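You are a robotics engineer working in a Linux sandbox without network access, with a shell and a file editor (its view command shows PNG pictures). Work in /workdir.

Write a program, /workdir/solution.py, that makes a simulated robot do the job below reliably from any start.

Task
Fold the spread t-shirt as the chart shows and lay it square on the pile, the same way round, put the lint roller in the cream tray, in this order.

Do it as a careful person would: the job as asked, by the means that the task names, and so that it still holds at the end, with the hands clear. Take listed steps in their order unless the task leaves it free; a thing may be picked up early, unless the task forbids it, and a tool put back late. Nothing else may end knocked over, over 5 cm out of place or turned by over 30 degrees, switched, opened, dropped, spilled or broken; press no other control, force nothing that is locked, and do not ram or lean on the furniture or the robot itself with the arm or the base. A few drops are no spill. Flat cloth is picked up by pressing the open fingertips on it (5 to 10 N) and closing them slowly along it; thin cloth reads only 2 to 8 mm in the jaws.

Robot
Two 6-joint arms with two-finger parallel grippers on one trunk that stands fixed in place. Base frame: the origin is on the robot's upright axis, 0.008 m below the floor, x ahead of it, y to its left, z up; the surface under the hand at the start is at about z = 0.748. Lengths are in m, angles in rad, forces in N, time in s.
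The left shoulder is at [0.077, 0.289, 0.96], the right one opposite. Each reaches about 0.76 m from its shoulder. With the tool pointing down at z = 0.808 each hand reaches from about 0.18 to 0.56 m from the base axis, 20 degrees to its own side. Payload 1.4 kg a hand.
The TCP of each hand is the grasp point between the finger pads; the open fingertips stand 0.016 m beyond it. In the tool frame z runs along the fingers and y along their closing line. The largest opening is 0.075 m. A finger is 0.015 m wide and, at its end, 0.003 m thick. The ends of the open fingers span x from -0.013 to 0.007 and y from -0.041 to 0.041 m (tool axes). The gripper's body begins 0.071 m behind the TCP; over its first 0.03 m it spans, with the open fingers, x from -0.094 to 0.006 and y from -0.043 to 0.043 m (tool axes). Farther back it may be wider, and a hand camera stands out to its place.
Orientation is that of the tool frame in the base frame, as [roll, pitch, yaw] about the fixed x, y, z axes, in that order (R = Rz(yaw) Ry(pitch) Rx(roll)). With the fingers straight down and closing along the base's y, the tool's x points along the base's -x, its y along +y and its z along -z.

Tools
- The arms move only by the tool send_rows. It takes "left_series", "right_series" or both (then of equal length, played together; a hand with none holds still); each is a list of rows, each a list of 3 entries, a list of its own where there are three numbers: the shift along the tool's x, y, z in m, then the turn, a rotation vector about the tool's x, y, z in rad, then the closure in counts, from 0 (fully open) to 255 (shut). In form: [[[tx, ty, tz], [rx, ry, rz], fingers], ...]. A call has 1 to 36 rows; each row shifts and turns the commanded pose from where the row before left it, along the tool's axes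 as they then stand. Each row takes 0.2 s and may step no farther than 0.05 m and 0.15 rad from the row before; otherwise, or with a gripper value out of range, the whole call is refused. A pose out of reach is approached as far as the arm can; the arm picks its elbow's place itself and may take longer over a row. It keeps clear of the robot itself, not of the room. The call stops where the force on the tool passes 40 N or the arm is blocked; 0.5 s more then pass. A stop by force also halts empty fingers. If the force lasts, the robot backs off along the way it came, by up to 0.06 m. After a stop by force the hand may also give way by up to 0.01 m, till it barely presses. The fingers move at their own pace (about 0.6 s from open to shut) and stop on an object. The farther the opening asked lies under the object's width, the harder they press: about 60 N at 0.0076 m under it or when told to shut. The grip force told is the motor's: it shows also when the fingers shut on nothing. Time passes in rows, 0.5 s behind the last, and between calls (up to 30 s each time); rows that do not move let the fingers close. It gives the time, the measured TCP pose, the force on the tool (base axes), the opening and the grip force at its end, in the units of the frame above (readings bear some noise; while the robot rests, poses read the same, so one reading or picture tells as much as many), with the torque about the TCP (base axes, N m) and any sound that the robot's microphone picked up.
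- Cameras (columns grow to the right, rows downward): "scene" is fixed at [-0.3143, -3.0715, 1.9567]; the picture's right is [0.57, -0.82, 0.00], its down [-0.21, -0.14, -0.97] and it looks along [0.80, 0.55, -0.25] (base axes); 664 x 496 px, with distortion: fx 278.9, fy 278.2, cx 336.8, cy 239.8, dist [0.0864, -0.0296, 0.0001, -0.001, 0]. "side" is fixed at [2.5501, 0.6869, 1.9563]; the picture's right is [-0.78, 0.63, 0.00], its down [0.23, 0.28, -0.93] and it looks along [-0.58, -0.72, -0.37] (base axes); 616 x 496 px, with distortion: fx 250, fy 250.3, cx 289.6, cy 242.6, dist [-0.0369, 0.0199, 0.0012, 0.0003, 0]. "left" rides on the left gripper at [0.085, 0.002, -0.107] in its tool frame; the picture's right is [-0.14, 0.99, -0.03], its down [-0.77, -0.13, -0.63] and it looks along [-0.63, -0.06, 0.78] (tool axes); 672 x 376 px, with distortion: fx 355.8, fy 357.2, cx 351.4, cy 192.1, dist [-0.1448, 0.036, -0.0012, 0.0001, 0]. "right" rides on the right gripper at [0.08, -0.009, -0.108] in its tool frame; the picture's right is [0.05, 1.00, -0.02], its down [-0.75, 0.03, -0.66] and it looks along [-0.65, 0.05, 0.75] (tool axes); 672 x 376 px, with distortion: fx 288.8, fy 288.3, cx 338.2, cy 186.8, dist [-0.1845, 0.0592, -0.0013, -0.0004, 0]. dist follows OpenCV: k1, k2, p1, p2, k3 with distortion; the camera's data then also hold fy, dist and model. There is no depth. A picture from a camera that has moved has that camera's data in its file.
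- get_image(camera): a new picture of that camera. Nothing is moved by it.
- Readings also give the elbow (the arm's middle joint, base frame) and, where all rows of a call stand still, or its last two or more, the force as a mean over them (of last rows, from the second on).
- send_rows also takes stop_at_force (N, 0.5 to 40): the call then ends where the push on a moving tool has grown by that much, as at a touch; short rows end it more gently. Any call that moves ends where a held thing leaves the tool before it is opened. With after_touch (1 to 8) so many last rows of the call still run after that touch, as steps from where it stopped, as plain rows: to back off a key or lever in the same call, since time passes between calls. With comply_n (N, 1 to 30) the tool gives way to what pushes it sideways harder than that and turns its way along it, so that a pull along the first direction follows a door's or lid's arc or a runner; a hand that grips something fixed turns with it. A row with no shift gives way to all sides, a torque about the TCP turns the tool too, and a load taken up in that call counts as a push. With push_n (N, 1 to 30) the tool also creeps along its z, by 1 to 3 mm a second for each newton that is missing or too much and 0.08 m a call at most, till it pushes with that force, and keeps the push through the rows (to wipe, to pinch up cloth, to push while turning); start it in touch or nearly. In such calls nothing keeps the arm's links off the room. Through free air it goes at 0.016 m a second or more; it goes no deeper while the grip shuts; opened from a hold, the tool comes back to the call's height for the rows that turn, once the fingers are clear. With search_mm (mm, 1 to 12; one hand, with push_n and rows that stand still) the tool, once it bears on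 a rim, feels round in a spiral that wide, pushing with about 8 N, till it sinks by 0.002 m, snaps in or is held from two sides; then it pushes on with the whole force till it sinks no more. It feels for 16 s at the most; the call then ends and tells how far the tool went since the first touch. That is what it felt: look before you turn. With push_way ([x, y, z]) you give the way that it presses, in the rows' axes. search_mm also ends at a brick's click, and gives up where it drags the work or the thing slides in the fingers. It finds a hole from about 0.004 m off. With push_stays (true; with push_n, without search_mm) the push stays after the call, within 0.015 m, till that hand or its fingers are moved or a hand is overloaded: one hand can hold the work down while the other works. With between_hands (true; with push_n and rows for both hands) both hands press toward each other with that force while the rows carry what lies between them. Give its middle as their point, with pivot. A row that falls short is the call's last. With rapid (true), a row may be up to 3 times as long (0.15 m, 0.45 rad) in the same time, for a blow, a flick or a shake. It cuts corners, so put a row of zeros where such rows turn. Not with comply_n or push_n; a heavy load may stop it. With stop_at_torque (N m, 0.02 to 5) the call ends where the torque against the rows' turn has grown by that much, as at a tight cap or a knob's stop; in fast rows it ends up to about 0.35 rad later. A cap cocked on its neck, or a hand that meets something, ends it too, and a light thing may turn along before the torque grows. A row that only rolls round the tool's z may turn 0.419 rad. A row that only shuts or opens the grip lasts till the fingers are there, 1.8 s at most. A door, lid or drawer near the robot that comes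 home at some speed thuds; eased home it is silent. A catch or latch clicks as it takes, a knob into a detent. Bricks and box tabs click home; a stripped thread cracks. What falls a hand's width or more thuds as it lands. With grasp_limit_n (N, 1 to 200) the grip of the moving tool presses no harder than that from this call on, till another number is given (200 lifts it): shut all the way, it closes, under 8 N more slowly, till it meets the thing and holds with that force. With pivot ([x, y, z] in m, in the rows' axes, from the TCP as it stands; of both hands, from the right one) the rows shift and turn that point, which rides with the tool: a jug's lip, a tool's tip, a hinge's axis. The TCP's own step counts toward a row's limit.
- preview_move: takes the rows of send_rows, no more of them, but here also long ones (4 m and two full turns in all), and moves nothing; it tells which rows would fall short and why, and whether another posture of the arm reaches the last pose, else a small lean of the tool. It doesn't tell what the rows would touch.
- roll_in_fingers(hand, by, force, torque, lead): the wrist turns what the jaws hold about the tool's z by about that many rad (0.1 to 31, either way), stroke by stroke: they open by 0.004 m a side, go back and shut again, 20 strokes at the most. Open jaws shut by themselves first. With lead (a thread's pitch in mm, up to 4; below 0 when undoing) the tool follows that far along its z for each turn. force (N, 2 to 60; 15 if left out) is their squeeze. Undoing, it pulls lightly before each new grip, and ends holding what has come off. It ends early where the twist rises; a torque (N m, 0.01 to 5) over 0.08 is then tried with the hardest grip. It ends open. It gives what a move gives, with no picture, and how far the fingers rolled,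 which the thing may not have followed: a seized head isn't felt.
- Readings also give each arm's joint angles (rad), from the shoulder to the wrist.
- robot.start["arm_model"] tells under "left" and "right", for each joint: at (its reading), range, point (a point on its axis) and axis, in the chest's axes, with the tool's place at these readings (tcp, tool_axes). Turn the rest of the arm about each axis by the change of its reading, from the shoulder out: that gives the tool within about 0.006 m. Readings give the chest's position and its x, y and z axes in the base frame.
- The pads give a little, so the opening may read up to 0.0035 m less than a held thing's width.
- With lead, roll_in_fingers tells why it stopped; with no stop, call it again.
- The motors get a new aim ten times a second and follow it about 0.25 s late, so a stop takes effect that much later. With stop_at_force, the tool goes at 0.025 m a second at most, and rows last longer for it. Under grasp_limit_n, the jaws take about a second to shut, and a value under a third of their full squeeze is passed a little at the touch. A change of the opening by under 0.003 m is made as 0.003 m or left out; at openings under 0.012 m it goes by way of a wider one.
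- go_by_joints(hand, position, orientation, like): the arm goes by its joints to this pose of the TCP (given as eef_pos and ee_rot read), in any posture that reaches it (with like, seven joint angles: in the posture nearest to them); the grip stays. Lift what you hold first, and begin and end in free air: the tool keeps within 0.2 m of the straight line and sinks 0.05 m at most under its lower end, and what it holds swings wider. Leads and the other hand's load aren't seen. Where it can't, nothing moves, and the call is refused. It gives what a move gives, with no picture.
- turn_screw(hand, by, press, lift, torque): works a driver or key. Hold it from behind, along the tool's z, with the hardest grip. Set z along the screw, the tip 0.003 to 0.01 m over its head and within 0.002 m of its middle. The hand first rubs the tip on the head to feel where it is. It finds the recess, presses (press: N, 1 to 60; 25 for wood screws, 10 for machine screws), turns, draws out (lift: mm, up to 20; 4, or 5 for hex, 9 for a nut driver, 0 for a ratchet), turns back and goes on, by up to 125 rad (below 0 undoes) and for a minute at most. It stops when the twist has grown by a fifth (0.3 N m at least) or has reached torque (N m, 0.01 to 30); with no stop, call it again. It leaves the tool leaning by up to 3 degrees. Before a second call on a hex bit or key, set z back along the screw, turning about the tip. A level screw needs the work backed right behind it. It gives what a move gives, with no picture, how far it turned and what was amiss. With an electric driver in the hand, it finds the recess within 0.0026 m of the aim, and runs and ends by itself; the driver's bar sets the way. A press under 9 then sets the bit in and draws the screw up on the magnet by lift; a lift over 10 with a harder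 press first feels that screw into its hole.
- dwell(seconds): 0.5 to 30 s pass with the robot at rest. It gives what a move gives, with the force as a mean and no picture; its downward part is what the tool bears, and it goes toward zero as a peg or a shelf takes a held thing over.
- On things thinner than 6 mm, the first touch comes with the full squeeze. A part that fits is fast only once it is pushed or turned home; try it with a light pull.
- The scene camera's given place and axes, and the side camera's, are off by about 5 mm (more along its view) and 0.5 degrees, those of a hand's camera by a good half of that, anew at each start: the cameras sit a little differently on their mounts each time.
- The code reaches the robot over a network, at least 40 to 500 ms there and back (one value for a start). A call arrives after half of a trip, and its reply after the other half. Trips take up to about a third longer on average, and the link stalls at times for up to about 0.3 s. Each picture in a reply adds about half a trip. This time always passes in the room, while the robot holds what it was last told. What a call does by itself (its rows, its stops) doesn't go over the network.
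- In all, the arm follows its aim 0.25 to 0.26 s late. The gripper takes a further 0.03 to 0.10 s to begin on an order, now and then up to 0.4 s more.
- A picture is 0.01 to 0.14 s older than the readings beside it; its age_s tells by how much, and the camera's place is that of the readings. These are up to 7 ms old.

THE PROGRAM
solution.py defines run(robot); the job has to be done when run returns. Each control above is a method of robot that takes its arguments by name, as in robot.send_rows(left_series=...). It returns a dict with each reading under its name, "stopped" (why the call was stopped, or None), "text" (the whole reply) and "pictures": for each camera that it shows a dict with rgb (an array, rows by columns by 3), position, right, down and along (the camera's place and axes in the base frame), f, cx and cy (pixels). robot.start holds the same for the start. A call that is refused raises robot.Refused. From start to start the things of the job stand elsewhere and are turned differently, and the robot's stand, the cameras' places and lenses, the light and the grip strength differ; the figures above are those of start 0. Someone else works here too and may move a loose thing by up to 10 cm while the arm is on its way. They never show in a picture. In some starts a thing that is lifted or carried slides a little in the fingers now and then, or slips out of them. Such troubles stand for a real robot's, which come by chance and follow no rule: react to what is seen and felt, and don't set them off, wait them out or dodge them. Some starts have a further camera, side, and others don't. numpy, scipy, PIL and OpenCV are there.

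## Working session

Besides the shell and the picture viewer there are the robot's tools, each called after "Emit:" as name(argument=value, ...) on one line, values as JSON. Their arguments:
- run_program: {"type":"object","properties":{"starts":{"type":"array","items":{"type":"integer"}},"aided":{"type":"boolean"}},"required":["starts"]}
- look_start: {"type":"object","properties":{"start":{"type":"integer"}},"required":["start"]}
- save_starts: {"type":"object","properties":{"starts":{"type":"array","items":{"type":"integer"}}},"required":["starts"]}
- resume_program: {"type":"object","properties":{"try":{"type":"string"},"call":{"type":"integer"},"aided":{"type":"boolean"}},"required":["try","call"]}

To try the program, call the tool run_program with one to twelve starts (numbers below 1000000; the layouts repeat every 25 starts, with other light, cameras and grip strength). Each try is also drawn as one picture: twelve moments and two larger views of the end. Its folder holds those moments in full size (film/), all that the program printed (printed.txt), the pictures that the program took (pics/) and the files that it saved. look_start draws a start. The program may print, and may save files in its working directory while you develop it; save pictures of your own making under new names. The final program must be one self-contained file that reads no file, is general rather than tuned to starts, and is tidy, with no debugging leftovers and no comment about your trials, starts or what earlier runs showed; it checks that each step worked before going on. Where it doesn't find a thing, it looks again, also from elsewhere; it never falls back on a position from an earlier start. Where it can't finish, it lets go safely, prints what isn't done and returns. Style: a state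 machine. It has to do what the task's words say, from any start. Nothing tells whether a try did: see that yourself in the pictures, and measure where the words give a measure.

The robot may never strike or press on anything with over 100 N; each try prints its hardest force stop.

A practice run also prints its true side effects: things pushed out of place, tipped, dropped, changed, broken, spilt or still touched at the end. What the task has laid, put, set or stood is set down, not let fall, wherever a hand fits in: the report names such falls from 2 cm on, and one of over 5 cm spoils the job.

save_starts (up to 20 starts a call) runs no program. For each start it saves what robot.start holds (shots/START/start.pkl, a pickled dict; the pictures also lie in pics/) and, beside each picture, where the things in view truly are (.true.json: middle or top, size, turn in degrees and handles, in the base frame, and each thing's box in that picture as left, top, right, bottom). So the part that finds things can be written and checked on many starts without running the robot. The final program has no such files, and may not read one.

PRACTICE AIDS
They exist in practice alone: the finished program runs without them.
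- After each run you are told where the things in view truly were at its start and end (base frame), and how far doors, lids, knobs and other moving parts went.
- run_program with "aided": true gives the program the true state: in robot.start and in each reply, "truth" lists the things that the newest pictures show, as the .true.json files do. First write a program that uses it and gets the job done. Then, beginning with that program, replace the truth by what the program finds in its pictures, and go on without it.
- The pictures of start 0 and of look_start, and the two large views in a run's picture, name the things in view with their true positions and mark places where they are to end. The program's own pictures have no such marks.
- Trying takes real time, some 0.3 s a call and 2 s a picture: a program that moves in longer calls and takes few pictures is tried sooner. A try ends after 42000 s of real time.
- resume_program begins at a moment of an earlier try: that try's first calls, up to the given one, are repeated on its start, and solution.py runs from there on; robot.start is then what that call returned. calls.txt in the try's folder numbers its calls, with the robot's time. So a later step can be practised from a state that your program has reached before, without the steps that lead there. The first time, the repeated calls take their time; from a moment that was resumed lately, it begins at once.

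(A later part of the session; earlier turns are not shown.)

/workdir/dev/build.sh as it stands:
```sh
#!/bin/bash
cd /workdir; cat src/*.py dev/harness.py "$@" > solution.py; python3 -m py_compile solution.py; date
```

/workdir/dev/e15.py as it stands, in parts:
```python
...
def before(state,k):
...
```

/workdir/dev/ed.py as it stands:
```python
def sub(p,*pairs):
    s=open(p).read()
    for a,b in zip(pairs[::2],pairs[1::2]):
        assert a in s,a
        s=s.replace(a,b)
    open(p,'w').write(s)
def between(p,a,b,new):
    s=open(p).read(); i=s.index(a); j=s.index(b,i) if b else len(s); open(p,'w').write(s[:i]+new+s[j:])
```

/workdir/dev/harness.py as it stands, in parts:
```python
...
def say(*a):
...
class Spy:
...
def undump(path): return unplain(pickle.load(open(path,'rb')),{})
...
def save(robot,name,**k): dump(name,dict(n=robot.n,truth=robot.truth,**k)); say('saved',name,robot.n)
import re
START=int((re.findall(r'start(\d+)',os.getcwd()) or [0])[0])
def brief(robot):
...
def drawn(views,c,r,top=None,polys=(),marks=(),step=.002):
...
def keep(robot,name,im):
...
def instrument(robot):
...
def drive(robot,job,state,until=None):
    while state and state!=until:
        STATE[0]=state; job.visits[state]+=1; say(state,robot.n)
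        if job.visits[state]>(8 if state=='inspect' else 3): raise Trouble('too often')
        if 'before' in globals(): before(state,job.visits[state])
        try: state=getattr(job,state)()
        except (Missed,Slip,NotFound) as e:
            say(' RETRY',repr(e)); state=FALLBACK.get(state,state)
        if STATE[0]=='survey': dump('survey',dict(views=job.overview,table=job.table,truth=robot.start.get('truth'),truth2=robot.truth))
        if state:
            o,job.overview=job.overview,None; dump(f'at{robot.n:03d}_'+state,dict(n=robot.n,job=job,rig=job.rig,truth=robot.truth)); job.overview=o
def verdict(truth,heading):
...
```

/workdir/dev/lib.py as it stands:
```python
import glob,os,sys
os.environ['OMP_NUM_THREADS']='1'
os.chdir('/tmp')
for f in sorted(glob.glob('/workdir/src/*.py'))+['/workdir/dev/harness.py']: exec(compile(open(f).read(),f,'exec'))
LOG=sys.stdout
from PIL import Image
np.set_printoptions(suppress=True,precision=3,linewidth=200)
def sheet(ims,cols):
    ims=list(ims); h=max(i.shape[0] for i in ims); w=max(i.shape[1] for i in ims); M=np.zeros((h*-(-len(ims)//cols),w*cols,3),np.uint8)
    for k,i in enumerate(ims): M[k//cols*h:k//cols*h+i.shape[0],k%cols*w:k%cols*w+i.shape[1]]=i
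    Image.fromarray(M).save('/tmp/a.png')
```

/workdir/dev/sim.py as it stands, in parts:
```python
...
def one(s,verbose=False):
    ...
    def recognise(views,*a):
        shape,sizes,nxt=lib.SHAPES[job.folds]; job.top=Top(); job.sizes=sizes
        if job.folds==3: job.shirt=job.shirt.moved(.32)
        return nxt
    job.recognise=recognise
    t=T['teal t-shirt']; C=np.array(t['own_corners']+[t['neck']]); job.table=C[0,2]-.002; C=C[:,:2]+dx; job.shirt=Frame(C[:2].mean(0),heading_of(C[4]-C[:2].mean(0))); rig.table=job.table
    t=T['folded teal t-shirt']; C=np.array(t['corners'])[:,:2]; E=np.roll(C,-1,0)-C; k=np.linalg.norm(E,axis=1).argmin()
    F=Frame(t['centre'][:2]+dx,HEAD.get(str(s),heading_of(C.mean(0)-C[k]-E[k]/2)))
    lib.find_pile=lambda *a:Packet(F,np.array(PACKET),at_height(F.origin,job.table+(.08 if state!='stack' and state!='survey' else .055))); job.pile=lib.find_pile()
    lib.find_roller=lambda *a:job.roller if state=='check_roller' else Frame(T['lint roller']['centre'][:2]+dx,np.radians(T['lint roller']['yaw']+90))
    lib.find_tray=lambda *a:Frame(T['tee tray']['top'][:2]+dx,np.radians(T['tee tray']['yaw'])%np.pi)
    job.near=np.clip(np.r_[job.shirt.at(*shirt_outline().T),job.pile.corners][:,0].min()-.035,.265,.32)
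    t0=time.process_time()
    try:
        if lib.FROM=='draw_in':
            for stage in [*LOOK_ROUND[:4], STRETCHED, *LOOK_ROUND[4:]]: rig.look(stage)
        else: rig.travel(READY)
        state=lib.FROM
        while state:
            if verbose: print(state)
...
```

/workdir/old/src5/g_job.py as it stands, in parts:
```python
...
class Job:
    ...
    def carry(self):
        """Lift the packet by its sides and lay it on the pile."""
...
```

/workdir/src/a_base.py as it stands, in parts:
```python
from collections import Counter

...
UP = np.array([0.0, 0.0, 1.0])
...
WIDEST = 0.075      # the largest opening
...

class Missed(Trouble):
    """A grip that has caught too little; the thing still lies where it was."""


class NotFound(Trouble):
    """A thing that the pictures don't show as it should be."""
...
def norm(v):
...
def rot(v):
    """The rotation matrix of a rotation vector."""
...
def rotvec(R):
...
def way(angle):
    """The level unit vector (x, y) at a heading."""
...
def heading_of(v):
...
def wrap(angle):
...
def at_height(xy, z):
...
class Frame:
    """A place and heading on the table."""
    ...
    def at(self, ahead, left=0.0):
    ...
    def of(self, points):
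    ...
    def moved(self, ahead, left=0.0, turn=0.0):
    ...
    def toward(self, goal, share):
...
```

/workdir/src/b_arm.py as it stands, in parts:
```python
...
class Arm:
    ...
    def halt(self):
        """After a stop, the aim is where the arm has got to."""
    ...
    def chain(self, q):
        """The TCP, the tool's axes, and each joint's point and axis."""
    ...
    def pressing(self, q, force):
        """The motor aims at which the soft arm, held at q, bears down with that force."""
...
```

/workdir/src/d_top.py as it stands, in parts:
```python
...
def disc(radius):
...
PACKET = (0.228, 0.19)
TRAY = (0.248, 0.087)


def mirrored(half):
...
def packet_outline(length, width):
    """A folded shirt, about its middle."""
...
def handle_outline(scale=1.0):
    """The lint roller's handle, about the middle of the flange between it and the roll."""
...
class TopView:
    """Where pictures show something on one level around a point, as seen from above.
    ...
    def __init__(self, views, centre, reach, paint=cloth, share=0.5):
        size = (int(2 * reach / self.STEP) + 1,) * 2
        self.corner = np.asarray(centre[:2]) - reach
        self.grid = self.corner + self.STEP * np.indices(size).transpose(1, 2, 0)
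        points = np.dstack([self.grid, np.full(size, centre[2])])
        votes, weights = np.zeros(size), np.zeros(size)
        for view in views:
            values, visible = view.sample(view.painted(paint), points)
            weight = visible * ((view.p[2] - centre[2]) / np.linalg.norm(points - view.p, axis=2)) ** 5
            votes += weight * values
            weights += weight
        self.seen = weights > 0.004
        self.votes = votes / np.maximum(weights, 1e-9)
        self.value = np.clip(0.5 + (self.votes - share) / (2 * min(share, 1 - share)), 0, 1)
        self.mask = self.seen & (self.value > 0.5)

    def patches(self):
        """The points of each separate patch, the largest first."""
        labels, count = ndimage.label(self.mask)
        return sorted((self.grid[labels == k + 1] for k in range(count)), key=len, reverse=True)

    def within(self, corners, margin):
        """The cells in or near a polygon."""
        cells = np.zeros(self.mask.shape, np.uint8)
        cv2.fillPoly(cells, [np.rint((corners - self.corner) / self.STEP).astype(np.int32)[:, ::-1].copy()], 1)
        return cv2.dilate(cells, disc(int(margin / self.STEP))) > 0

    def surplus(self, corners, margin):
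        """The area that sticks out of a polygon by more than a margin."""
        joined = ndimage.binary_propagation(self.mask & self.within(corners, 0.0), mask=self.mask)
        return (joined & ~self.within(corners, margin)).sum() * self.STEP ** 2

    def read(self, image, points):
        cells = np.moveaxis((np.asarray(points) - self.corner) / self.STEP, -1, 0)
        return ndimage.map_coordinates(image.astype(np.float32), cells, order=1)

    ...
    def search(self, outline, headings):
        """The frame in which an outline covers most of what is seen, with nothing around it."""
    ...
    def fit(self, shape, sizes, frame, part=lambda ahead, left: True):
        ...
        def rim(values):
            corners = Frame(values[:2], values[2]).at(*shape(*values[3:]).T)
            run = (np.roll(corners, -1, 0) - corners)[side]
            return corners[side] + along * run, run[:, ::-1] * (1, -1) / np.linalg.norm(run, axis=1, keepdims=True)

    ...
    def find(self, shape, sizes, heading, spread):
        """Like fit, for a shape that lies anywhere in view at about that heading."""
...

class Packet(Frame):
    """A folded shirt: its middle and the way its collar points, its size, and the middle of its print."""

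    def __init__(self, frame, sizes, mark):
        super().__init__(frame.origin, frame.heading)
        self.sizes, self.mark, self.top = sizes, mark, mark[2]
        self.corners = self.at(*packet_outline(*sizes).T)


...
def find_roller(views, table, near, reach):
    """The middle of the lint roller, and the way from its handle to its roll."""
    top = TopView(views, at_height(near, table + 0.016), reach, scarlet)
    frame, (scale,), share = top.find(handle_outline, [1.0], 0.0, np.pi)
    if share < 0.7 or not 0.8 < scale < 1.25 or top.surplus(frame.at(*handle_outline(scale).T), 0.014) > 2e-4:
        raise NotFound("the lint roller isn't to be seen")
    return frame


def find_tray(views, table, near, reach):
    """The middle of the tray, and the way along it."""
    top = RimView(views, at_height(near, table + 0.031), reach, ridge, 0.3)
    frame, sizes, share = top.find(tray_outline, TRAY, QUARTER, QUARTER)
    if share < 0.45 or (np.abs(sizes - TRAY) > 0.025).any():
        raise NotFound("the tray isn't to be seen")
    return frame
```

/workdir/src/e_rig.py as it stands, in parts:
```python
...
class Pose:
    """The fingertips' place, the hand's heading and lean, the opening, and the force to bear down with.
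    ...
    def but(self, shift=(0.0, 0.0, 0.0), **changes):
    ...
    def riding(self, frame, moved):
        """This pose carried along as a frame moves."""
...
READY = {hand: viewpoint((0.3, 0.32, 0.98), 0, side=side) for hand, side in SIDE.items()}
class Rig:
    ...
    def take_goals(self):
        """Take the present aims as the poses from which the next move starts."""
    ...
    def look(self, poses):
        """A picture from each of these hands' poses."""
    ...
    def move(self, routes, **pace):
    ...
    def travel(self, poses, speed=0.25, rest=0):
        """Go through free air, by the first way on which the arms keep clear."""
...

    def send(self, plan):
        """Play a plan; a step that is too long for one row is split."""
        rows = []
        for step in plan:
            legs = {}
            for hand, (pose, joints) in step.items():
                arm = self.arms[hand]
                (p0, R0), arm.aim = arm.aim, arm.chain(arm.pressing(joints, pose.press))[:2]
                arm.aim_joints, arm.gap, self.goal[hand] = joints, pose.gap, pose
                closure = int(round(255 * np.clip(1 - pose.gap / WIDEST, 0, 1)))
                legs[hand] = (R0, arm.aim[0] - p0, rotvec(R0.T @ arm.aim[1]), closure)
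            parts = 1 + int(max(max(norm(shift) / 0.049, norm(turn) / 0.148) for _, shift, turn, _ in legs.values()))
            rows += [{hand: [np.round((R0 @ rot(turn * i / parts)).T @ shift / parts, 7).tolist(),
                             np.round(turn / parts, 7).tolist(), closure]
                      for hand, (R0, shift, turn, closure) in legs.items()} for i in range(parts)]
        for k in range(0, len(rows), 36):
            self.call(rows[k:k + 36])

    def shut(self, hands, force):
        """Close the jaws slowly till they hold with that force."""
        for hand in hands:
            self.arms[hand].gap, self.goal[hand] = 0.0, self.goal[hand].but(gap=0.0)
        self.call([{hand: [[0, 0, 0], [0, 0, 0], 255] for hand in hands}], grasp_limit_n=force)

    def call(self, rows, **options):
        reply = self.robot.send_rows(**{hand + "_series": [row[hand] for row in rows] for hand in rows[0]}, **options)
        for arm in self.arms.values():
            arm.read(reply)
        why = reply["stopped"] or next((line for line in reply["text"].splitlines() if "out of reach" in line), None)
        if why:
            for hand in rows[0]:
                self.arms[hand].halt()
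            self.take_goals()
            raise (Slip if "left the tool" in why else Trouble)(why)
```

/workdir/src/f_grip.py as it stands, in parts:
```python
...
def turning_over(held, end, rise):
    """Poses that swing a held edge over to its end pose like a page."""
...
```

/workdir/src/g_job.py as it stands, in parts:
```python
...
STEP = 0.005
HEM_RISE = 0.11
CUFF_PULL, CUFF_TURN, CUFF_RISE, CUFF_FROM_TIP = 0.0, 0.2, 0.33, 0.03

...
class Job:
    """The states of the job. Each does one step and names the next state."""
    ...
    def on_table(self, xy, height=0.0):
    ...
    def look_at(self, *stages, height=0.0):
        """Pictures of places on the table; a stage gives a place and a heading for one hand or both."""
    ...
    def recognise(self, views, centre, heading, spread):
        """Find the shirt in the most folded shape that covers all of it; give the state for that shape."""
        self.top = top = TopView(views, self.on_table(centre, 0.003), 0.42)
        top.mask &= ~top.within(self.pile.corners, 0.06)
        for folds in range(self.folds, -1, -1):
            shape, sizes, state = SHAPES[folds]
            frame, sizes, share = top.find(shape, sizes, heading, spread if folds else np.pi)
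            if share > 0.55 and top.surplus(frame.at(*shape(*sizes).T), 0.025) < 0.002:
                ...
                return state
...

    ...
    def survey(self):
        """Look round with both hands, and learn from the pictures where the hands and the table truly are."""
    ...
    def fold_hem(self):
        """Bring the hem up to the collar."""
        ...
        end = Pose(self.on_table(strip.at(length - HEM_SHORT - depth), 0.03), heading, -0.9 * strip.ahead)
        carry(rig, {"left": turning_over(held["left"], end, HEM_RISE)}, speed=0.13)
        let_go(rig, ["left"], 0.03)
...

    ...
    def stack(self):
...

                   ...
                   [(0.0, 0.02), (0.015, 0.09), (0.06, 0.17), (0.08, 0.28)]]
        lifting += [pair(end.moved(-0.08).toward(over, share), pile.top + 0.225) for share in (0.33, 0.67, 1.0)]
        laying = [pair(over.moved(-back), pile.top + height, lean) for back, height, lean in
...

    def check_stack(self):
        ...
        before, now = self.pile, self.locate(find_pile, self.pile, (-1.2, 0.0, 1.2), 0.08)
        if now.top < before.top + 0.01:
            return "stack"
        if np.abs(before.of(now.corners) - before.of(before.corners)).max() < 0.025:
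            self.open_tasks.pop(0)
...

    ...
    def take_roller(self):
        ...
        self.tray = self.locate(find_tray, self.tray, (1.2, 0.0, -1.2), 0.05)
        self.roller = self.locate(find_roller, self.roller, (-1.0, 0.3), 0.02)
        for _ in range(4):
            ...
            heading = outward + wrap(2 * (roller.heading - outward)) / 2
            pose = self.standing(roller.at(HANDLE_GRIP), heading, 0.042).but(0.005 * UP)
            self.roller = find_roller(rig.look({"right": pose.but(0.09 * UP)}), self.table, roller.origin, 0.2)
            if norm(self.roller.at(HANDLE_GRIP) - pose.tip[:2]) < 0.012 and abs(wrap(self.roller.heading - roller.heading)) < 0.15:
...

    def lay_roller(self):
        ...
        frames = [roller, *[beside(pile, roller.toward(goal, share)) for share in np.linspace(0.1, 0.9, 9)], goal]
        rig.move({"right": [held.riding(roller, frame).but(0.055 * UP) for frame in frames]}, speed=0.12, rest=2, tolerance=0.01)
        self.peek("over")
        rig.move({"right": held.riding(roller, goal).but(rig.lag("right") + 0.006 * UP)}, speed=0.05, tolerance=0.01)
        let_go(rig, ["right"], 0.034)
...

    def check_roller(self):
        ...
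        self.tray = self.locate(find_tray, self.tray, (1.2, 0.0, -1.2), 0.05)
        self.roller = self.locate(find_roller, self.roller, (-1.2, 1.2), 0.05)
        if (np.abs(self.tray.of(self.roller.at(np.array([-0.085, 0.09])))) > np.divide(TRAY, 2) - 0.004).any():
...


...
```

View /tmp/a.png

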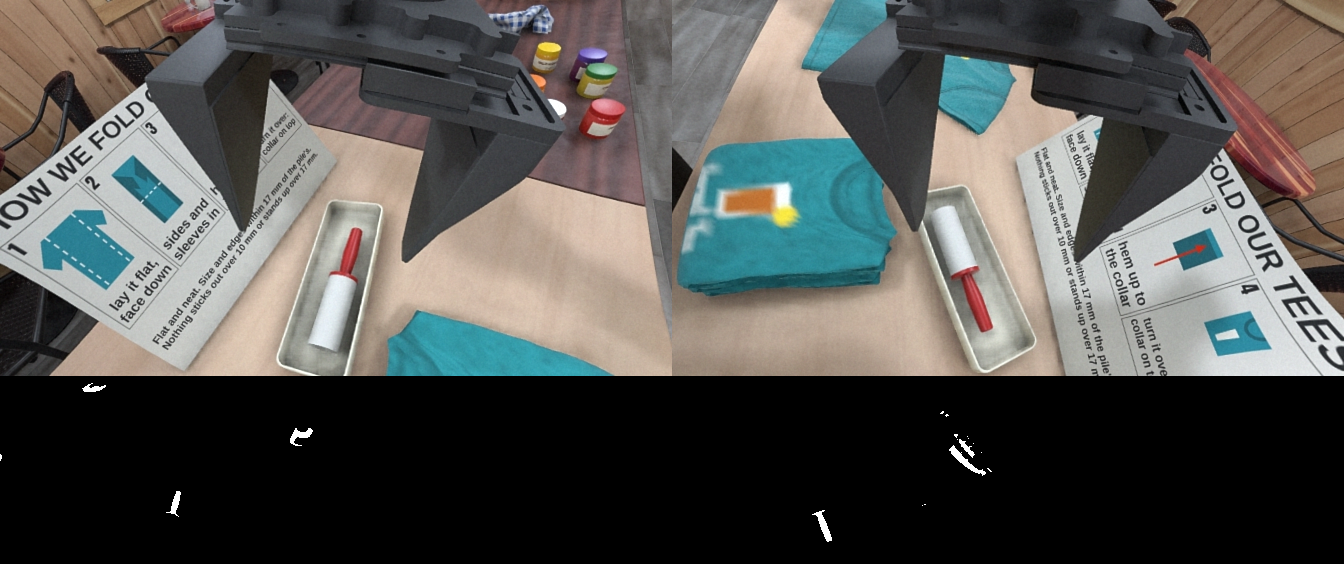

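```bash
cd /workdir/dev && grep hand ../runs/027_start27/log.txt | tail -6; python3 - <<'E'
from ed import *
p='/workdir/src/d_top.py'
between(p,'class Packet(','def find_tray','''class Thing(Frame):
    """Something that has been found: its middle and heading, its length and width, and its height."""

    def __init__(self, frame, sizes, z):
        super().__init__(frame.origin, frame.heading)
        self.sizes, self.z = np.array(sizes), z


def in_focus(views, near, reach, paint, levels):
    """The top view of the level on which the pictures agree best."""
    return max((TopView(views, at_height(near, z), reach, paint) for z in levels),
               key=lambda top: (top.votes ** 3).sum() / (top.votes.sum() + 1))


def find_pile(views, table, near, reach):
    """The top shirt of the pile, which is the only cloth that stands high above the table."""
    high = TopView(views, at_height(near, table + 0.05), reach, folded, 0.8)
    middle = high.search(0.11 * np.array([way(a) for a in np.arange(0, 6.2, 0.4)]), [0.0]).origin
    printed = in_focus(views, middle, 0.11, motif, table + np.arange(0.03, 0.12, 0.004))
    if printed.mask.sum() < 150:
        raise NotFound("no print shows on top of the pile")
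    to_collar = heading_of(middle - np.median(printed.grid[printed.mask], 0))
    top = TopView(views, at_height(middle, printed.z - 0.01), 0.2, folded, 0.8)
    frame, sizes, share = top.find(packet_outline, PACKET, to_collar, 0.56)
    if share < 0.7:
        raise NotFound("the pile's outline isn't clear")
    return Thing(frame, sizes, printed.z)


def find_handle(views, centre, reach):
    """The middle of the lint roller, and the way from its handle to its roll."""
    top = TopView(views, centre, reach, scarlet, 0.3)
    frame, (scale,), share = top.find(handle_outline, [1.0], 0.0, np.pi)
    ahead, left = frame.of(top.grid[top.joined(frame.at(*handle_outline(scale).T))]).T
    if share < 0.6 or len(ahead) < 150 or not 0.065 < np.ptp(ahead) < 0.125 or np.ptp(left) > 0.065:
        raise NotFound("the lint roller isn't to be seen")
    if np.ptp(left[ahead < ahead.min() + 0.015]) > np.ptp(left[ahead > ahead.max() - 0.015]):
        frame = frame.moved(ahead.min() + 0.005, turn=np.pi)
    return Thing(frame, ROLLER, centre[2])


def find_roller(views, table, near, reach):
    """The lint roller, also where it lies on something."""
    near = find_handle(views, at_height(near, table + 0.02), reach).at(-0.04)
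    z = in_focus(views, near, 0.07, scarlet, table + np.arange(0.012, 0.06, 0.004)).z
    return find_handle(views, at_height(near, z), 0.12)


''')
sub(p,'TRAY = (0.248, 0.087)\n','TRAY = (0.248, 0.087)\nROLLER = (0.18, 0.04)\n',
'        self.corner = np.asarray(centre[:2]) - reach\n','        self.corner, self.z = np.asarray(centre[:2]) - reach, centre[2]\n',
'''isn't to be seen")
    return frame
''','''isn't to be seen")
    return Thing(frame, sizes, top.z)
''')
between(p,'    def patches','    def within','')
between(p,'    def surplus','    def read','''    def joined(self, corners):
        """The cells of all patches that reach into a polygon."""
        return ndimage.binary_propagation(self.mask & self.within(corners, 0.0), mask=self.mask)

    def surplus(self, corners, margin):
        """The area that sticks out of a polygon by more than a margin."""
        return (self.joined(corners) & ~self.within(corners, margin)).sum() * self.STEP ** 2

    def confirms(self, corners):
        """The share of a polygon's visible outline that has an edge close by."""
        inside = self.within(corners, 0.0)
        outline = inside & ~ndimage.binary_erosion(inside) & ndimage.binary_erosion(self.seen, disc(3))
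        edge = self.mask & ndimage.binary_dilation(self.seen & ~self.mask)
        return (1 + ndimage.binary_dilation(edge, disc(5))[outline].sum()) / (1 + outline.sum())

''')
sub(p,'/ np.linalg.norm(run, axis=1, keepdims=True)','/ (np.linalg.norm(run, axis=1)[:, None] + 1e-9)')

sub('/workdir/src/a_base.py','from collections','import re\nfrom collections')
p='/workdir/src/e_rig.py'
between(p,'    def send(self','    def shut','''    def send(self, plan):
        """Play a plan. A step in which the robot's own guard holds an arm back a little is passed over."""
        while plan:
            rows, steps = [], []
            for k, step in enumerate(plan):
                rows += self.rows_to(step)
                steps += [k] * (len(rows) - len(steps))
                if len(rows) > 30:
                    break
            plan = plan[steps[self.call(rows) - 1] + 1:]

    def rows_to(self, step):
        """Aim at a step of a plan; give the rows that lead there."""
        legs = {}
        for hand, (pose, joints) in step.items():
            arm = self.arms[hand]
            (p0, R0), arm.aim = arm.aim, arm.chain(arm.pressing(joints, pose.press))[:2]
            arm.aim_joints, arm.gap, self.goal[hand] = joints, pose.gap, pose
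            closure = int(round(255 * np.clip(1 - pose.gap / WIDEST, 0, 1)))
            legs[hand] = (R0, arm.aim[0] - p0, rotvec(R0.T @ arm.aim[1]), closure)
        parts = 1 + int(max(max(norm(shift) / 0.049, norm(turn) / 0.148) for _, shift, turn, _ in legs.values()))
        return [{hand: [np.round((R0 @ rot(turn * i / parts)).T @ shift / parts, 7).tolist(),
                        np.round(turn / parts, 7).tolist(), closure]
                 for hand, (R0, shift, turn, closure) in legs.items()} for i in range(parts)]

''')
between(p,'    def call(self',None,'''    def call(self, rows, **options):
        """Send rows; give the number of those that were played."""
        hands = list(rows[0])
        reply = self.robot.send_rows(**{hand + "_series": [row[hand] for row in rows] for hand in hands}, **options)
        for arm in self.arms.values():
            arm.read(reply)
        stop, held_back = reply["stopped"], re.search(r"out of reach.*?row (\\d+).*?short by ([\\d.]+) m", reply["text"])
        if not stop and not held_back:
            return len(rows)
        for hand in hands:
            if not stop:    # how far the aim was cut back isn't told, so it is set to where the hand stands
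                self.robot.go_by_joints(hand=hand, position=reply[hand + "_eef_pos"], orientation=reply[hand + "_ee_rot"],
                                        like=reply[hand + "_joint angles"])
            self.arms[hand].halt()
        self.take_goals()
        if stop or float(held_back[2]) > 0.035:
            raise (Slip if "left the tool" in str(stop) else Blocked)(stop or held_back[0])
        return int(held_back[1])

''')
sub('/workdir/src/a_base.py','''class Missed''','''class Blocked(Trouble):
    """A move that has been stopped on its way."""


class Missed''')
p='/workdir/src/g_job.py'
sub(p,'pile.top','pile.z','now.top < before.top','now.z < before.z','self.pile.corners','self.pile.at(*packet_outline(*self.pile.sizes).T)',
'np.abs(before.of(now.corners) - before.of(before.corners)).max()','np.abs(before.of(now.at(*packet_outline(*now.sizes).T)) - packet_outline(*before.sizes)).max()',
'self.roller, (-1.0, 0.3), 0.02','self.roller, (-1.2, 0.0, 1.0), 0.02','self.roller, (-1.2, 1.2), 0.05','self.roller, (-1.2, 0.0, 1.2), 0.05',
'''0.042).but(0.005 * UP)
            self.roller = find_roller(rig.look({"right": pose.but(0.09 * UP)}), self.table, roller.origin, 0.2)''',
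'''0.042).but(max(0.004, roller.z - 0.017 - self.table) * UP)
            self.roller = find_handle(rig.look({"right": pose.but(0.09 * UP)}), at_height(roller.origin, roller.z), 0.2)''',
'''        rig.move({"right": [held.riding(roller, frame).but(0.055 * UP) for frame in frames]}, speed=0.12, rest=2, tolerance=0.01)
        self.peek("over")
''','''        rig.move({"right": [held.riding(roller, frame).but(0.06 * UP) for frame in frames + [goal.moved(0.07)]]}, speed=0.12, rest=2, tolerance=0.01)
        self.peek("over")
        rig.move({"right": held.riding(roller, goal).but(0.06 * UP)}, speed=0.12, rest=1, tolerance=0.01)
''')
E
cat > t23.py <<'E'
from lib import *
from multiprocessing import Pool
def one(r):
    o=r[-2:]
    for f in sorted(glob.glob(r+'/v*roller.pkl'))[1:4:2]+[r+'/survey.pkl']:
        d=undump(f); t=[t for t in d['truth'] if t['name']=='lint roller'][0]; G=Frame(t['centre'],np.radians(t['yaw']+90))
        try: F=find_roller(d['views'],d['table'],G.origin,.3); o+=f" | {np.round(1e3*G.of(F.origin)).astype(int)} {np.degrees(wrap(F.heading-G.heading)):.0f} z{1e3*(F.z-d['table']):.0f}"
        except NotFound as e: o+=' | none'
    return o
if __name__=='__main__': print(*Pool(2).map(one,sorted(glob.glob('/workdir/runs/027_*'))),sep='\n')
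E
python3 t23.py
```

```text
 fit hand [0.411, -0.465] 37 [0.97] 0.97
 fit hand [0.627, -0.384] -75 [0.914] 0.81
 fit hand [0.633, -0.389] -75 [0.902] 0.79
 fit hand [0.67, -0.481] -70 [0.99] 0.1
 fit hand [0.633, -0.387] -75 [0.887] 0.79
 fit hand [0.64, -0.394] -72 [0.967] 0.69
25 | [-10  -1] 1 z20 | [-4  8] -0 z28 | [-9 -1] 0 z16
26 | [-9  1] -1 z20 | [-6  7] 0 z28 | [-10   1] -1 z20
27 | [-11   8] 1 z24 | [-3  5] -0 z28 | [-8  6] 1 z12
29 | [-8 -3] 1 z20 | [-7  5] 1 z24 | [-8 -3] 0 z20
33 | [-6  3] -0 z12 | [-7  4] -0 z16 | [-9 -2] -2 z16
36 | [-11  -1] 0 z20 | [-8  7] -0 z28 | [-11  -2] -0 z20
39 | [-9 -1] -0 z12 | [-8  3] -0 z16 | [-7 -4] -1 z12
41 | [-3 -1] -0 z12 | [-8  5] 1 z28 | [-4 -1] -0 z12
42 | [-11   0] -1 z16 | [-10  12] -1 z32 | [-10  -2] -2 z16
43 | [-7 -1] -0 z16 | [-9  7] 0 z32 | [-4 -1] -1 z12
46 | [-6  1] 1 z16 | [-6  0] 1 z24 | [-7  0] 1 z20
48 | [-11   4] -0 z28 | [-10  13] 0 z32 | [-12   5] -2 z20
```

```bash
cd /workdir/dev && python3 - <<'E'
from ed import *
sub('/workdir/src/d_top.py','find_handle(views, at_height(near, z), 0.12)','find_handle(views, at_height(near, max(table + 0.016, z - 0.01)), 0.12)')
p='/workdir/src/g_job.py'
sub(p,'max(0.004, roller.z - 0.017 - self.table) * UP','(roller.z - 0.013 - self.table) * UP',
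'''        carry(rig, {"left": turning_over(held["left"], end, HEM_RISE)}, speed=0.13)''',
'''        route = [held["left"].toward(end, turned).but(tip=self.on_table(held["left"].toward(end, gone).tip, height))
                 for gone, height, turned in HEM_PATH] if HEM_PATH else turning_over(held["left"], end, HEM_RISE)
        carry(rig, {"left": route}, speed=0.13)''','HEM_RISE = 0.11\n','HEM_RISE = 0.10\nHEM_PATH = None\n')
sub('harness.py','except (Missed,Slip,NotFound)','except (Missed,Slip,NotFound,Blocked)')
sub('sim.py','Packet(F,np.array(PACKET),at_height(F.origin,job.table+(.08 if state!=\'stack\' and state!=\'survey\' else .055)))','Thing(F,PACKET,job.table+(.08 if state!=\'stack\' and state!=\'survey\' else .055))',
"lib.find_roller=lambda *a:job.roller if state=='check_roller' else Frame(T['lint roller']['centre'][:2]+dx,np.radians(T['lint roller']['yaw']+90))","lib.find_handle=lib.find_roller=lambda *a:job.roller if state=='check_roller' else Thing(Frame(T['lint roller']['centre'][:2]+dx,np.radians(T['lint roller']['yaw']+90)),ROLLER,job.table+.016)",
'job.pile.corners','job.pile.at(*packet_outline(*PACKET).T)')
E
cat > e17.py <<'E'

def hem(low,high,over):
    return [(0,.008,0),(.03,.6*low,.15),(.1,low,.35),(.25,low+.01,.6),(.5,(low+high)/2+.01,.8),(.75,high,.9),(.95+over,high-.01,1),(1.01+over,.06,1),(1,.03,1)]
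HEM=[None,hem(.045,.10,0),hem(.045,.10,.07),hem(.06,.12,.04)]
CUFF=[(.006,.2,.33,.03),(.003,.4,.42,.03),(.003,.3,.38,.018)]
ORDER=[50,51,52,54,55,57,58,64,66,70,71,73]
def final(robot,job,name):
    o=job.pile.origin; V=job.look_at(*[{'right':(o,h)} for h in (-1.2,0,1.2)],height=.07)
    keep(robot,name,drawn(V,at_height(o,job.pile.z+.015),.17,None,[job.pile.at(*packet_outline(*job.pile.sizes).T)],step=.001))
    say(verdict(robot.truth,job.pile.heading))
def main(robot):
    global HEM_PATH,CUFF_PULL,CUFF_TURN,CUFF_RISE,CUFF_FROM_TIP
    k=ORDER.index(START); HEM_PATH=HEM[k%4]; CUFF_PULL,CUFF_TURN,CUFF_RISE,CUFF_FROM_TIP=CUFF[k//4]
    robot=Spy(robot); instrument(robot); job=Job(robot); rig=job.rig
    drive(robot,job,'survey','take_roller')
    final(robot,job,'final')
    if k%2:
        for a,l in [(.06,.04),(.06,-.04),(0,-.04),(0,.04),(-.07,.04),(-.07,-.04)]:
            p=Pose(at_height(job.pile.at(a,l),job.pile.z+.005),job.pile.heading,gap=.04)
            rig.travel({'right':p.but(.05*UP)}); rig.move({'right':[p,p.but(press=3),p,p.but(.05*UP)]},speed=.06)
        final(robot,job,'patted')
    drive(robot,job,'take_roller')
    rig.travel(READY); say(job.open_tasks)
E
python3 sim.py "HEM_PATH=[(0,.008,0),(.03,.03,.15),(.1,.045,.35),(.25,.055,.6),(.5,.08,.8),(.75,.1,.9),(1.02,.09,1),(1.08,.06,1),(1,.03,1)]" | grep -v 'ok$'; ./build.sh dev/e17.py
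```

```text
7
bad
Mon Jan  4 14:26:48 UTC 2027
```

Emit:
run_program(starts=[50,51,52,54,55,57,58,64,66,70,71,73], aided=true)

```text
start 50: the program ran to its end; ended at 357 s after 152 calls; force stops 0; side effects: none; picture: runs/028_start50/film.png
truly, at the start (base frame, m): teal t-shirt middle [0.588, 0.255, 0.75], its own corners (two of the hem, then the upper outer ends) [[0.364, 0.431, 0.749], [0.35, 0.098, 0.75], [0.693, -0.001, 0.75], [0.713, 0.503, 0.75]], the middle of its top edge [0.791, 0.247, 0.749], 100% lying open; lint roller middle [0.413, -0.414, 0.768], turned -117.0 degrees; tee tray top [0.588, -0.28, 0.752], turned -91.0 degrees; folded teal t-shirt middle [0.389, -0.241, 0.797]; folded teal t-shirt middle [0.384, -0.238, 0.777]; folded teal t-shirt middle [0.388, -0.246, 0.757]; cream tray middle [0.588, -0.28, 0.763], turned -91.0 degrees
truly, at the end (base frame, m): teal t-shirt middle [0.385, -0.233, 0.822], its own corners (two of the hem, then the upper outer ends) [[0.456, -0.199, 0.811], [0.36, -0.205, 0.826], [0.472, -0.219, 0.821], [0.405, -0.277, 0.816]], the middle of its top edge [0.51, -0.269, 0.808], 31% lying open; lint roller middle [0.585, -0.271, 0.772], turned -1.0 degrees; tee tray top [0.588, -0.28, 0.752], turned -91.0 degrees; folded teal t-shirt middle [0.387, -0.239, 0.796]; folded teal t-shirt middle [0.384, -0.237, 0.776]; folded teal t-shirt middle [0.388, -0.245, 0.757]; cream tray middle [0.588, -0.28, 0.763], turned -91.0 degrees

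start 51: the program ran to its end; ended at 353 s after 170 calls; force stops 0; side effects: none; picture: runs/028_start51/film.png
truly, at the start (base frame, m): teal t-shirt middle [0.557, 0.176, 0.748], its own corners (two of the hem, then the upper outer ends) [[0.33, 0.348, 0.747], [0.322, 0.015, 0.748], [0.666, -0.078, 0.748], [0.673, 0.425, 0.747]], the middle of its top edge [0.76, 0.172, 0.747], 100% lying open; lint roller middle [0.457, -0.43, 0.764], turned -65.0 degrees; tee tray top [0.639, -0.344, 0.75], turned -94.0 degrees; folded teal t-shirt middle [0.457, -0.232, 0.795]; folded teal t-shirt middle [0.451, -0.231, 0.775]; folded teal t-shirt middle [0.457, -0.237, 0.755]; cream tray middle [0.639, -0.344, 0.76], turned -94.0 degrees
truly, at the end (base frame, m): teal t-shirt middle [0.451, -0.229, 0.812], its own corners (two of the hem, then the upper outer ends) [[0.522, -0.201, 0.81], [0.506, -0.29, 0.807], [0.509, -0.182, 0.819], [0.481, -0.267, 0.81]], the middle of its top edge [0.58, -0.232, 0.805], 31% lying open; lint roller middle [0.631, -0.335, 0.768], turned -2.0 degrees; tee tray top [0.639, -0.344, 0.75], turned -94.0 degrees; folded teal t-shirt middle [0.456, -0.232, 0.792]; folded teal t-shirt middle [0.451, -0.231, 0.774]; folded teal t-shirt middle [0.457, -0.237, 0.755]; cream tray middle [0.639, -0.344, 0.76], turned -94.0 degrees

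start 52: the program ran to its end; ended at 325 s after 190 calls; force stops 0; side effects: none; picture: runs/028_start52/film.png
truly, at the start (base frame, m): teal t-shirt middle [0.601, 0.214, 0.746], its own corners (two of the hem, then the upper outer ends) [[0.385, 0.4, 0.746], [0.355, 0.069, 0.746], [0.692, -0.048, 0.747], [0.738, 0.455, 0.747]], the middle of its top edge [0.803, 0.195, 0.746], 100% lying open; lint roller middle [0.42, -0.466, 0.763], turned -54.0 degrees; tee tray top [0.62, -0.314, 0.748], turned -76.0 degrees; folded teal t-shirt middle [0.408, -0.232, 0.794]; folded teal t-shirt middle [0.402, -0.232, 0.773]; folded teal t-shirt middle [0.409, -0.237, 0.754]; cream tray middle [0.62, -0.314, 0.76], turned -76.0 degrees
truly, at the end (base frame, m): teal t-shirt middle [0.399, -0.228, 0.817], its own corners (two of the hem, then the upper outer ends) [[0.475, -0.177, 0.816], [0.486, -0.245, 0.813], [0.434, -0.16, 0.832], [0.439, -0.271, 0.817]], the middle of its top edge [0.507, -0.2, 0.805], 27% lying open; lint roller middle [0.42, -0.466, 0.763], turned -54.0 degrees; tee tray top [0.62, -0.314, 0.748], turned -76.0 degrees; folded teal t-shirt middle [0.408, -0.232, 0.793]; folded teal t-shirt middle [0.402, -0.232, 0.773]; folded teal t-shirt middle [0.409, -0.237, 0.753]

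start 54: the program ran to its end; ended at 377 s after 170 calls; force stops 0; side effects: none; picture: runs/028_start54/film.png
truly, at the start (base frame, m): teal t-shirt middle [0.507, 0.136, 0.74], its own corners (two of the hem, then the upper outer ends) [[0.287, 0.318, 0.739], [0.264, -0.015, 0.74], [0.604, -0.123, 0.74], [0.638, 0.38, 0.74]], the middle of its top edge [0.709, 0.122, 0.739], 100% lying open; lint roller middle [0.335, -0.498, 0.756], turned -141.0 degrees; tee tray top [0.548, -0.38, 0.741], turned -94.0 degrees; folded teal t-shirt middle [0.38, -0.229, 0.787]; folded teal t-shirt middle [0.374, -0.228, 0.767]; folded teal t-shirt middle [0.381, -0.234, 0.747]; cream tray middle [0.548, -0.38, 0.752], turned -94.0 degrees; folding chart middle [0.703, -0.386, 0.87], turned -94.0 degrees
truly, at the end (base frame, m): teal t-shirt middle [0.376, -0.226, 0.803], its own corners (two of the hem, then the upper outer ends) [[0.454, -0.204, 0.796], [0.432, -0.254, 0.805], [0.437, -0.174, 0.811], [0.4, -0.281, 0.802]], the middle of its top edge [0.499, -0.223, 0.797], 28% lying open; lint roller middle [0.546, -0.366, 0.76], turned -4.0 degrees; tee tray top [0.548, -0.38, 0.741], turned -94.0 degrees; folded teal t-shirt middle [0.378, -0.229, 0.782]; folded teal t-shirt middle [0.374, -0.228, 0.764]; folded teal t-shirt middle [0.38, -0.234, 0.746]; cream tray middle [0.548, -0.38, 0.752], turned -94.0 degrees; folding chart middle [0.703, -0.386, 0.87], turned -94.0 degrees

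start 55: the program ran to its end; ended at 394 s after 172 calls; force stops 0; side effects: none; picture: runs/028_start55/film.png
truly, at the start (base frame, m): teal t-shirt middle [0.49, 0.142, 0.749], its own corners (two of the hem, then the upper outer ends) [[0.261, 0.313, 0.748], [0.255, -0.02, 0.749], [0.6, -0.113, 0.749], [0.609, 0.392, 0.749]], the middle of its top edge [0.693, 0.138, 0.748], 100% lying open; lint roller middle [0.351, -0.447, 0.766], turned -79.0 degrees; tee tray top [0.564, -0.332, 0.751], turned -77.0 degrees; folded teal t-shirt middle [0.357, -0.245, 0.796]; folded teal t-shirt middle [0.351, -0.245, 0.776]; folded teal t-shirt middle [0.358, -0.25, 0.756]; cream tray middle [0.564, -0.332, 0.762], turned -77.0 degrees
truly, at the end (base frame, m): teal t-shirt middle [0.362, -0.242, 0.816], its own corners (two of the hem, then the upper outer ends) [[0.413, -0.176, 0.807], [0.452, -0.325, 0.808], [0.429, -0.195, 0.815], [0.396, -0.271, 0.819]], the middle of its top edge [0.476, -0.209, 0.797], 30% lying open; lint roller middle [0.352, -0.442, 0.766], turned -82.0 degrees; tee tray top [0.564, -0.332, 0.751], turned -77.0 degrees; folded teal t-shirt middle [0.35, -0.247, 0.793]; folded teal t-shirt middle [0.349, -0.246, 0.774]; folded teal t-shirt middle [0.358, -0.25, 0.756]; cream tray middle [0.564, -0.332, 0.762], turned -77.0 degrees; small fig jam jar middle [0.395, -0.773, 0.774], turned -100.0 degrees; small pepper jelly jar middle [0.288, -0.847, 0.774], turned -144.0 degrees

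start 57: the program ran to its end; ended at 383 s after 214 calls; force stops 0; side effects: none; picture: runs/028_start57/film.png
truly, at the start (base frame, m): teal t-shirt middle [0.518, 0.146, 0.751], its own corners (two of the hem, then the upper outer ends) [[0.326, 0.356, 0.751], [0.258, 0.03, 0.751], [0.579, -0.125, 0.752], [0.682, 0.369, 0.752]], the middle of its top edge [0.717, 0.104, 0.751], 100% lying open; lint roller middle [0.306, -0.452, 0.769], turned -91.0 degrees; tee tray top [0.497, -0.365, 0.753], turned -107.0 degrees; folded teal t-shirt middle [0.315, -0.295, 0.799]; folded teal t-shirt middle [0.309, -0.294, 0.778]; folded teal t-shirt middle [0.316, -0.299, 0.759]; cream tray middle [0.497, -0.365, 0.764], turned -107.0 degrees; folding chart middle [0.721, -0.283, 0.882], turned -94.0 degrees
truly, at the end (base frame, m): teal t-shirt middle [0.302, -0.288, 0.817], its own corners (two of the hem, then the upper outer ends) [[0.35, -0.231, 0.822], [0.37, -0.308, 0.813], [0.37, -0.244, 0.819], [0.357, -0.337, 0.819]], the middle of its top edge [0.423, -0.272, 0.81], 29% lying open; lint roller middle [0.291, -0.543, 0.769], turned 106.0 degrees; tee tray top [0.497, -0.365, 0.753], turned -107.0 degrees; small pepper jelly jar middle [0.226, -0.782, 0.779], turned -145.0 degrees; folded teal t-shirt middle [0.314, -0.294, 0.796]; folded teal t-shirt middle [0.309, -0.294, 0.777]; folded teal t-shirt middle [0.316, -0.299, 0.758]; small fig jam jar middle [0.306, -0.842, 0.779], turned -57.0 degrees; cream tray middle [0.497, -0.365, 0.764], turned -107.0 degrees; small chow chow jar middle [0.245, -0.927, 0.779], turned -109.0 degrees; small peach jam jar middle [0.312, -0.963, 0.779], turned -132.0 degrees; short divider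 middle [0.399, -0.96, 0.771], turned -70.0 degrees; short divider middle [0.432, -0.948, 0.771], turned -70.0 degrees; divider stand middle [0.432, -0.948, 0.757], turned -70.0 degrees; long divider middle [0.465, -0.935, 0.771], turned -70.0 degrees

start 58: the program ran to its end; ended at 411 s after 208 calls; force stops 0; side effects: none; picture: runs/028_start58/film.png
truly, at the start (base frame, m): teal t-shirt middle [0.492, 0.148, 0.743], its own corners (two of the hem, then the upper outer ends) [[0.245, 0.291, 0.743], [0.278, -0.04, 0.743], [0.63, -0.092, 0.744], [0.581, 0.41, 0.744]], the middle of its top edge [0.694, 0.168, 0.743], 100% lying open; lint roller middle [0.353, -0.529, 0.762], turned -93.0 degrees; tee tray top [0.529, -0.357, 0.745], turned -91.0 degrees; folded teal t-shirt middle [0.341, -0.313, 0.791]; folded teal t-shirt middle [0.336, -0.312, 0.77]; folded teal t-shirt middle [0.342, -0.318, 0.751]; cream tray middle [0.529, -0.357, 0.757], turned -91.0 degrees
truly, at the end (base frame, m): teal t-shirt middle [0.341, -0.305, 0.815], its own corners (two of the hem, then the upper outer ends) [[0.405, -0.292, 0.812], [0.435, -0.352, 0.805], [0.407, -0.253, 0.822], [0.357, -0.335, 0.813]], the middle of its top edge [0.454, -0.305, 0.802], 24% lying open; lint roller middle [0.525, -0.341, 0.766], turned -1.0 degrees; tee tray top [0.529, -0.357, 0.745], turned -91.0 degrees; folded teal t-shirt middle [0.34, -0.313, 0.789]; folded teal t-shirt middle [0.335, -0.312, 0.769]; folded teal t-shirt middle [0.342, -0.318, 0.75]; cream tray middle [0.529, -0.357, 0.757], turned -91.0 degrees

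start 64: the program ran to its end; ended at 231 s after 113 calls; force stops 0; side effects: shop tee is still touched; picture: runs/028_start64/film.png
truly, at the start (base frame, m): teal t-shirt middle [0.532, 0.113, 0.749], its own corners (two of the hem, then the upper outer ends) [[0.286, 0.257, 0.748], [0.317, -0.074, 0.749], [0.67, -0.127, 0.749], [0.623, 0.375, 0.75]], the middle of its top edge [0.734, 0.132, 0.748], 100% lying open; lint roller middle [0.315, -0.514, 0.765], turned -108.0 degrees; tee tray top [0.531, -0.429, 0.751], turned -101.0 degrees; folded teal t-shirt middle [0.326, -0.335, 0.796]; folded teal t-shirt middle [0.321, -0.333, 0.776]; folded teal t-shirt middle [0.326, -0.34, 0.756]; cream tray middle [0.531, -0.429, 0.763], turned -101.0 degrees; folding chart middle [0.715, -0.384, 0.879], turned -98.0 degrees
truly, at the end (base frame, m): teal t-shirt middle [0.322, -0.33, 0.819], its own corners (two of the hem, then the upper outer ends) [[0.416, -0.221, 0.813], [0.401, -0.399, 0.819], [0.382, -0.292, 0.829], [0.344, -0.375, 0.828]], the middle of its top edge [0.435, -0.353, 0.808], 27% lying open; lint roller middle [0.315, -0.514, 0.765], turned -108.0 degrees; tee tray top [0.531, -0.429, 0.751], turned -101.0 degrees; folded teal t-shirt middle [0.324, -0.334, 0.794]; folded teal t-shirt middle [0.32, -0.333, 0.775]; folded teal t-shirt middle [0.326, -0.34, 0.756]; cream tray middle [0.531, -0.429, 0.763], turned -101.0 degrees; small pepper jelly jar middle [0.223, -0.813, 0.777], turned -123.0 degrees

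start 66: the program ran to its end; ended at 317 s after 152 calls; force stops 0; side effects: none; picture: runs/028_start66/film.png
truly, at the start (base frame, m): teal t-shirt middle [0.57, 0.212, 0.747], its own corners (two of the hem, then the upper outer ends) [[0.317, 0.344, 0.747], [0.365, 0.014, 0.747], [0.72, -0.021, 0.748], [0.647, 0.478, 0.748]], the middle of its top edge [0.771, 0.241, 0.747], 100% lying open; lint roller middle [0.469, -0.405, 0.764], turned -86.0 degrees; tee tray top [0.629, -0.272, 0.749], turned -82.0 degrees; folded teal t-shirt middle [0.439, -0.199, 0.795]; folded teal t-shirt middle [0.433, -0.199, 0.774]; folded teal t-shirt middle [0.44, -0.203, 0.755]; cream tray middle [0.629, -0.272, 0.761], turned -82.0 degrees
truly, at the end (base frame, m): teal t-shirt middle [0.429, -0.199, 0.816], its own corners (two of the hem, then the upper outer ends) [[0.475, -0.114, 0.814], [0.508, -0.226, 0.813], [0.489, -0.159, 0.81], [0.464, -0.213, 0.818]], the middle of its top edge [0.548, -0.17, 0.806], 30% lying open; lint roller middle [0.624, -0.264, 0.768], turned 9.0 degrees; tee tray top [0.629, -0.272, 0.749], turned -82.0 degrees; folded teal t-shirt middle [0.438, -0.199, 0.793]; folded teal t-shirt middle [0.432, -0.199, 0.773]; folded teal t-shirt middle [0.44, -0.203, 0.754]; cream tray middle [0.629, -0.272, 0.761], turned -82.0 degrees

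start 70: the program ran to its end; ended at 414 s after 193 calls; force stops 0; side effects: none; picture: runs/028_start70/film.png
truly, at the start (base frame, m): teal t-shirt middle [0.536, 0.228, 0.744], its own corners (two of the hem, then the upper outer ends) [[0.271, 0.333, 0.743], [0.352, 0.01, 0.744], [0.706, 0.01, 0.743], [0.587, 0.5, 0.744]], the middle of its top edge [0.733, 0.276, 0.743], 100% lying open; lint roller middle [0.434, -0.417, 0.76], turned -96.0 degrees; tee tray top [0.619, -0.265, 0.746], turned -71.0 degrees; folded teal t-shirt middle [0.397, -0.181, 0.791]; folded teal t-shirt middle [0.394, -0.186, 0.771]; folded teal t-shirt middle [0.401, -0.182, 0.751]; cream tray middle [0.619, -0.265, 0.757], turned -71.0 degrees
truly, at the end (base frame, m): teal t-shirt middle [0.392, -0.189, 0.808], its own corners (two of the hem, then the upper outer ends) [[0.375, -0.097, 0.8], [0.415, -0.138, 0.803], [0.36, -0.118, 0.811], [0.423, -0.158, 0.805]], the middle of its top edge [0.443, -0.073, 0.802], 28% lying open; lint roller middle [0.612, -0.259, 0.764], turned 20.0 degrees; tee tray top [0.619, -0.265, 0.746], turned -71.0 degrees; folded teal t-shirt middle [0.395, -0.183, 0.787]; folded teal t-shirt middle [0.393, -0.187, 0.769]; folded teal t-shirt middle [0.401, -0.183, 0.751]; cream tray middle [0.619, -0.265, 0.757], turned -71.0 degrees

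start 71: the program ran to its end; ended at 311 s after 160 calls; force stops 0; side effects: none; picture: runs/028_start71/film.png
truly, at the start (base frame, m): teal t-shirt middle [0.562, 0.276, 0.749], its own corners (two of the hem, then the upper outer ends) [[0.294, 0.375, 0.749], [0.383, 0.054, 0.749], [0.739, 0.063, 0.75], [0.604, 0.55, 0.75]], the middle of its top edge [0.757, 0.33, 0.749], 100% lying open; lint roller middle [0.386, -0.342, 0.765], turned -112.0 degrees; tee tray top [0.443, -0.468, 0.751], turned 8.0 degrees; folded teal t-shirt middle [0.432, -0.163, 0.797]; folded teal t-shirt middle [0.427, -0.163, 0.777]; folded teal t-shirt middle [0.433, -0.168, 0.757]; cream tray middle [0.443, -0.468, 0.762], turned 8.0 degrees
truly, at the end (base frame, m): teal t-shirt middle [0.43, -0.158, 0.82], its own corners (two of the hem, then the upper outer ends) [[0.498, -0.112, 0.812], [0.532, -0.181, 0.813], [0.483, -0.105, 0.83], [0.461, -0.201, 0.817]], the middle of its top edge [0.542, -0.139, 0.808], 28% lying open; lint roller middle [0.386, -0.342, 0.765], turned -112.0 degrees; tee tray top [0.443, -0.468, 0.751], turned 8.0 degrees; folded teal t-shirt middle [0.432, -0.163, 0.796]; cream tray middle [0.443, -0.468, 0.762], turned 8.0 degrees; folded teal t-shirt middle [0.426, -0.163, 0.776]; folded teal t-shirt middle [0.433, -0.168, 0.757]; folding chart middle [0.746, -0.259, 0.88], turned -100.0 degrees; small pepper jelly jar middle [0.398, -0.714, 0.777], turned -110.0 degrees; small fig jam jar middle [0.511, -0.689, 0.777], turned -102.0 degrees

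start 73: the program ran to its end; ended at 396 s after 172 calls; force stops 0; side effects: none; picture: runs/028_start73/film.png
truly, at the start (base frame, m): teal t-shirt middle [0.497, 0.225, 0.741], its own corners (two of the hem, then the upper outer ends) [[0.263, 0.39, 0.741], [0.266, 0.057, 0.741], [0.613, -0.026, 0.742], [0.609, 0.479, 0.742]], the middle of its top edge [0.699, 0.227, 0.741], 100% lying open; lint roller middle [0.303, -0.471, 0.758], turned -56.0 degrees; tee tray top [0.503, -0.319, 0.743], turned -107.0 degrees; folded teal t-shirt middle [0.325, -0.228, 0.789]; folded teal t-shirt middle [0.32, -0.226, 0.768]; folded teal t-shirt middle [0.325, -0.233, 0.749]; cream tray middle [0.503, -0.319, 0.753], turned -107.0 degrees; folding chart middle [0.727, -0.327, 0.872], turned -81.0 degrees
truly, at the end (base frame, m): teal t-shirt middle [0.313, -0.222, 0.807], its own corners (two of the hem, then the upper outer ends) [[0.413, -0.191, 0.803], [0.382, -0.299, 0.798], [0.364, -0.174, 0.813], [0.345, -0.267, 0.803]], the middle of its top edge [0.433, -0.24, 0.801], 29% lying open; lint roller middle [0.505, -0.307, 0.762], turned -16.0 degrees; tee tray top [0.504, -0.319, 0.743], turned -107.0 degrees; folded teal t-shirt middle [0.324, -0.227, 0.786]; folded teal t-shirt middle [0.32, -0.226, 0.767]; folded teal t-shirt middle [0.325, -0.232, 0.748]; cream tray middle [0.504, -0.319, 0.753], turned -107.0 degrees
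```

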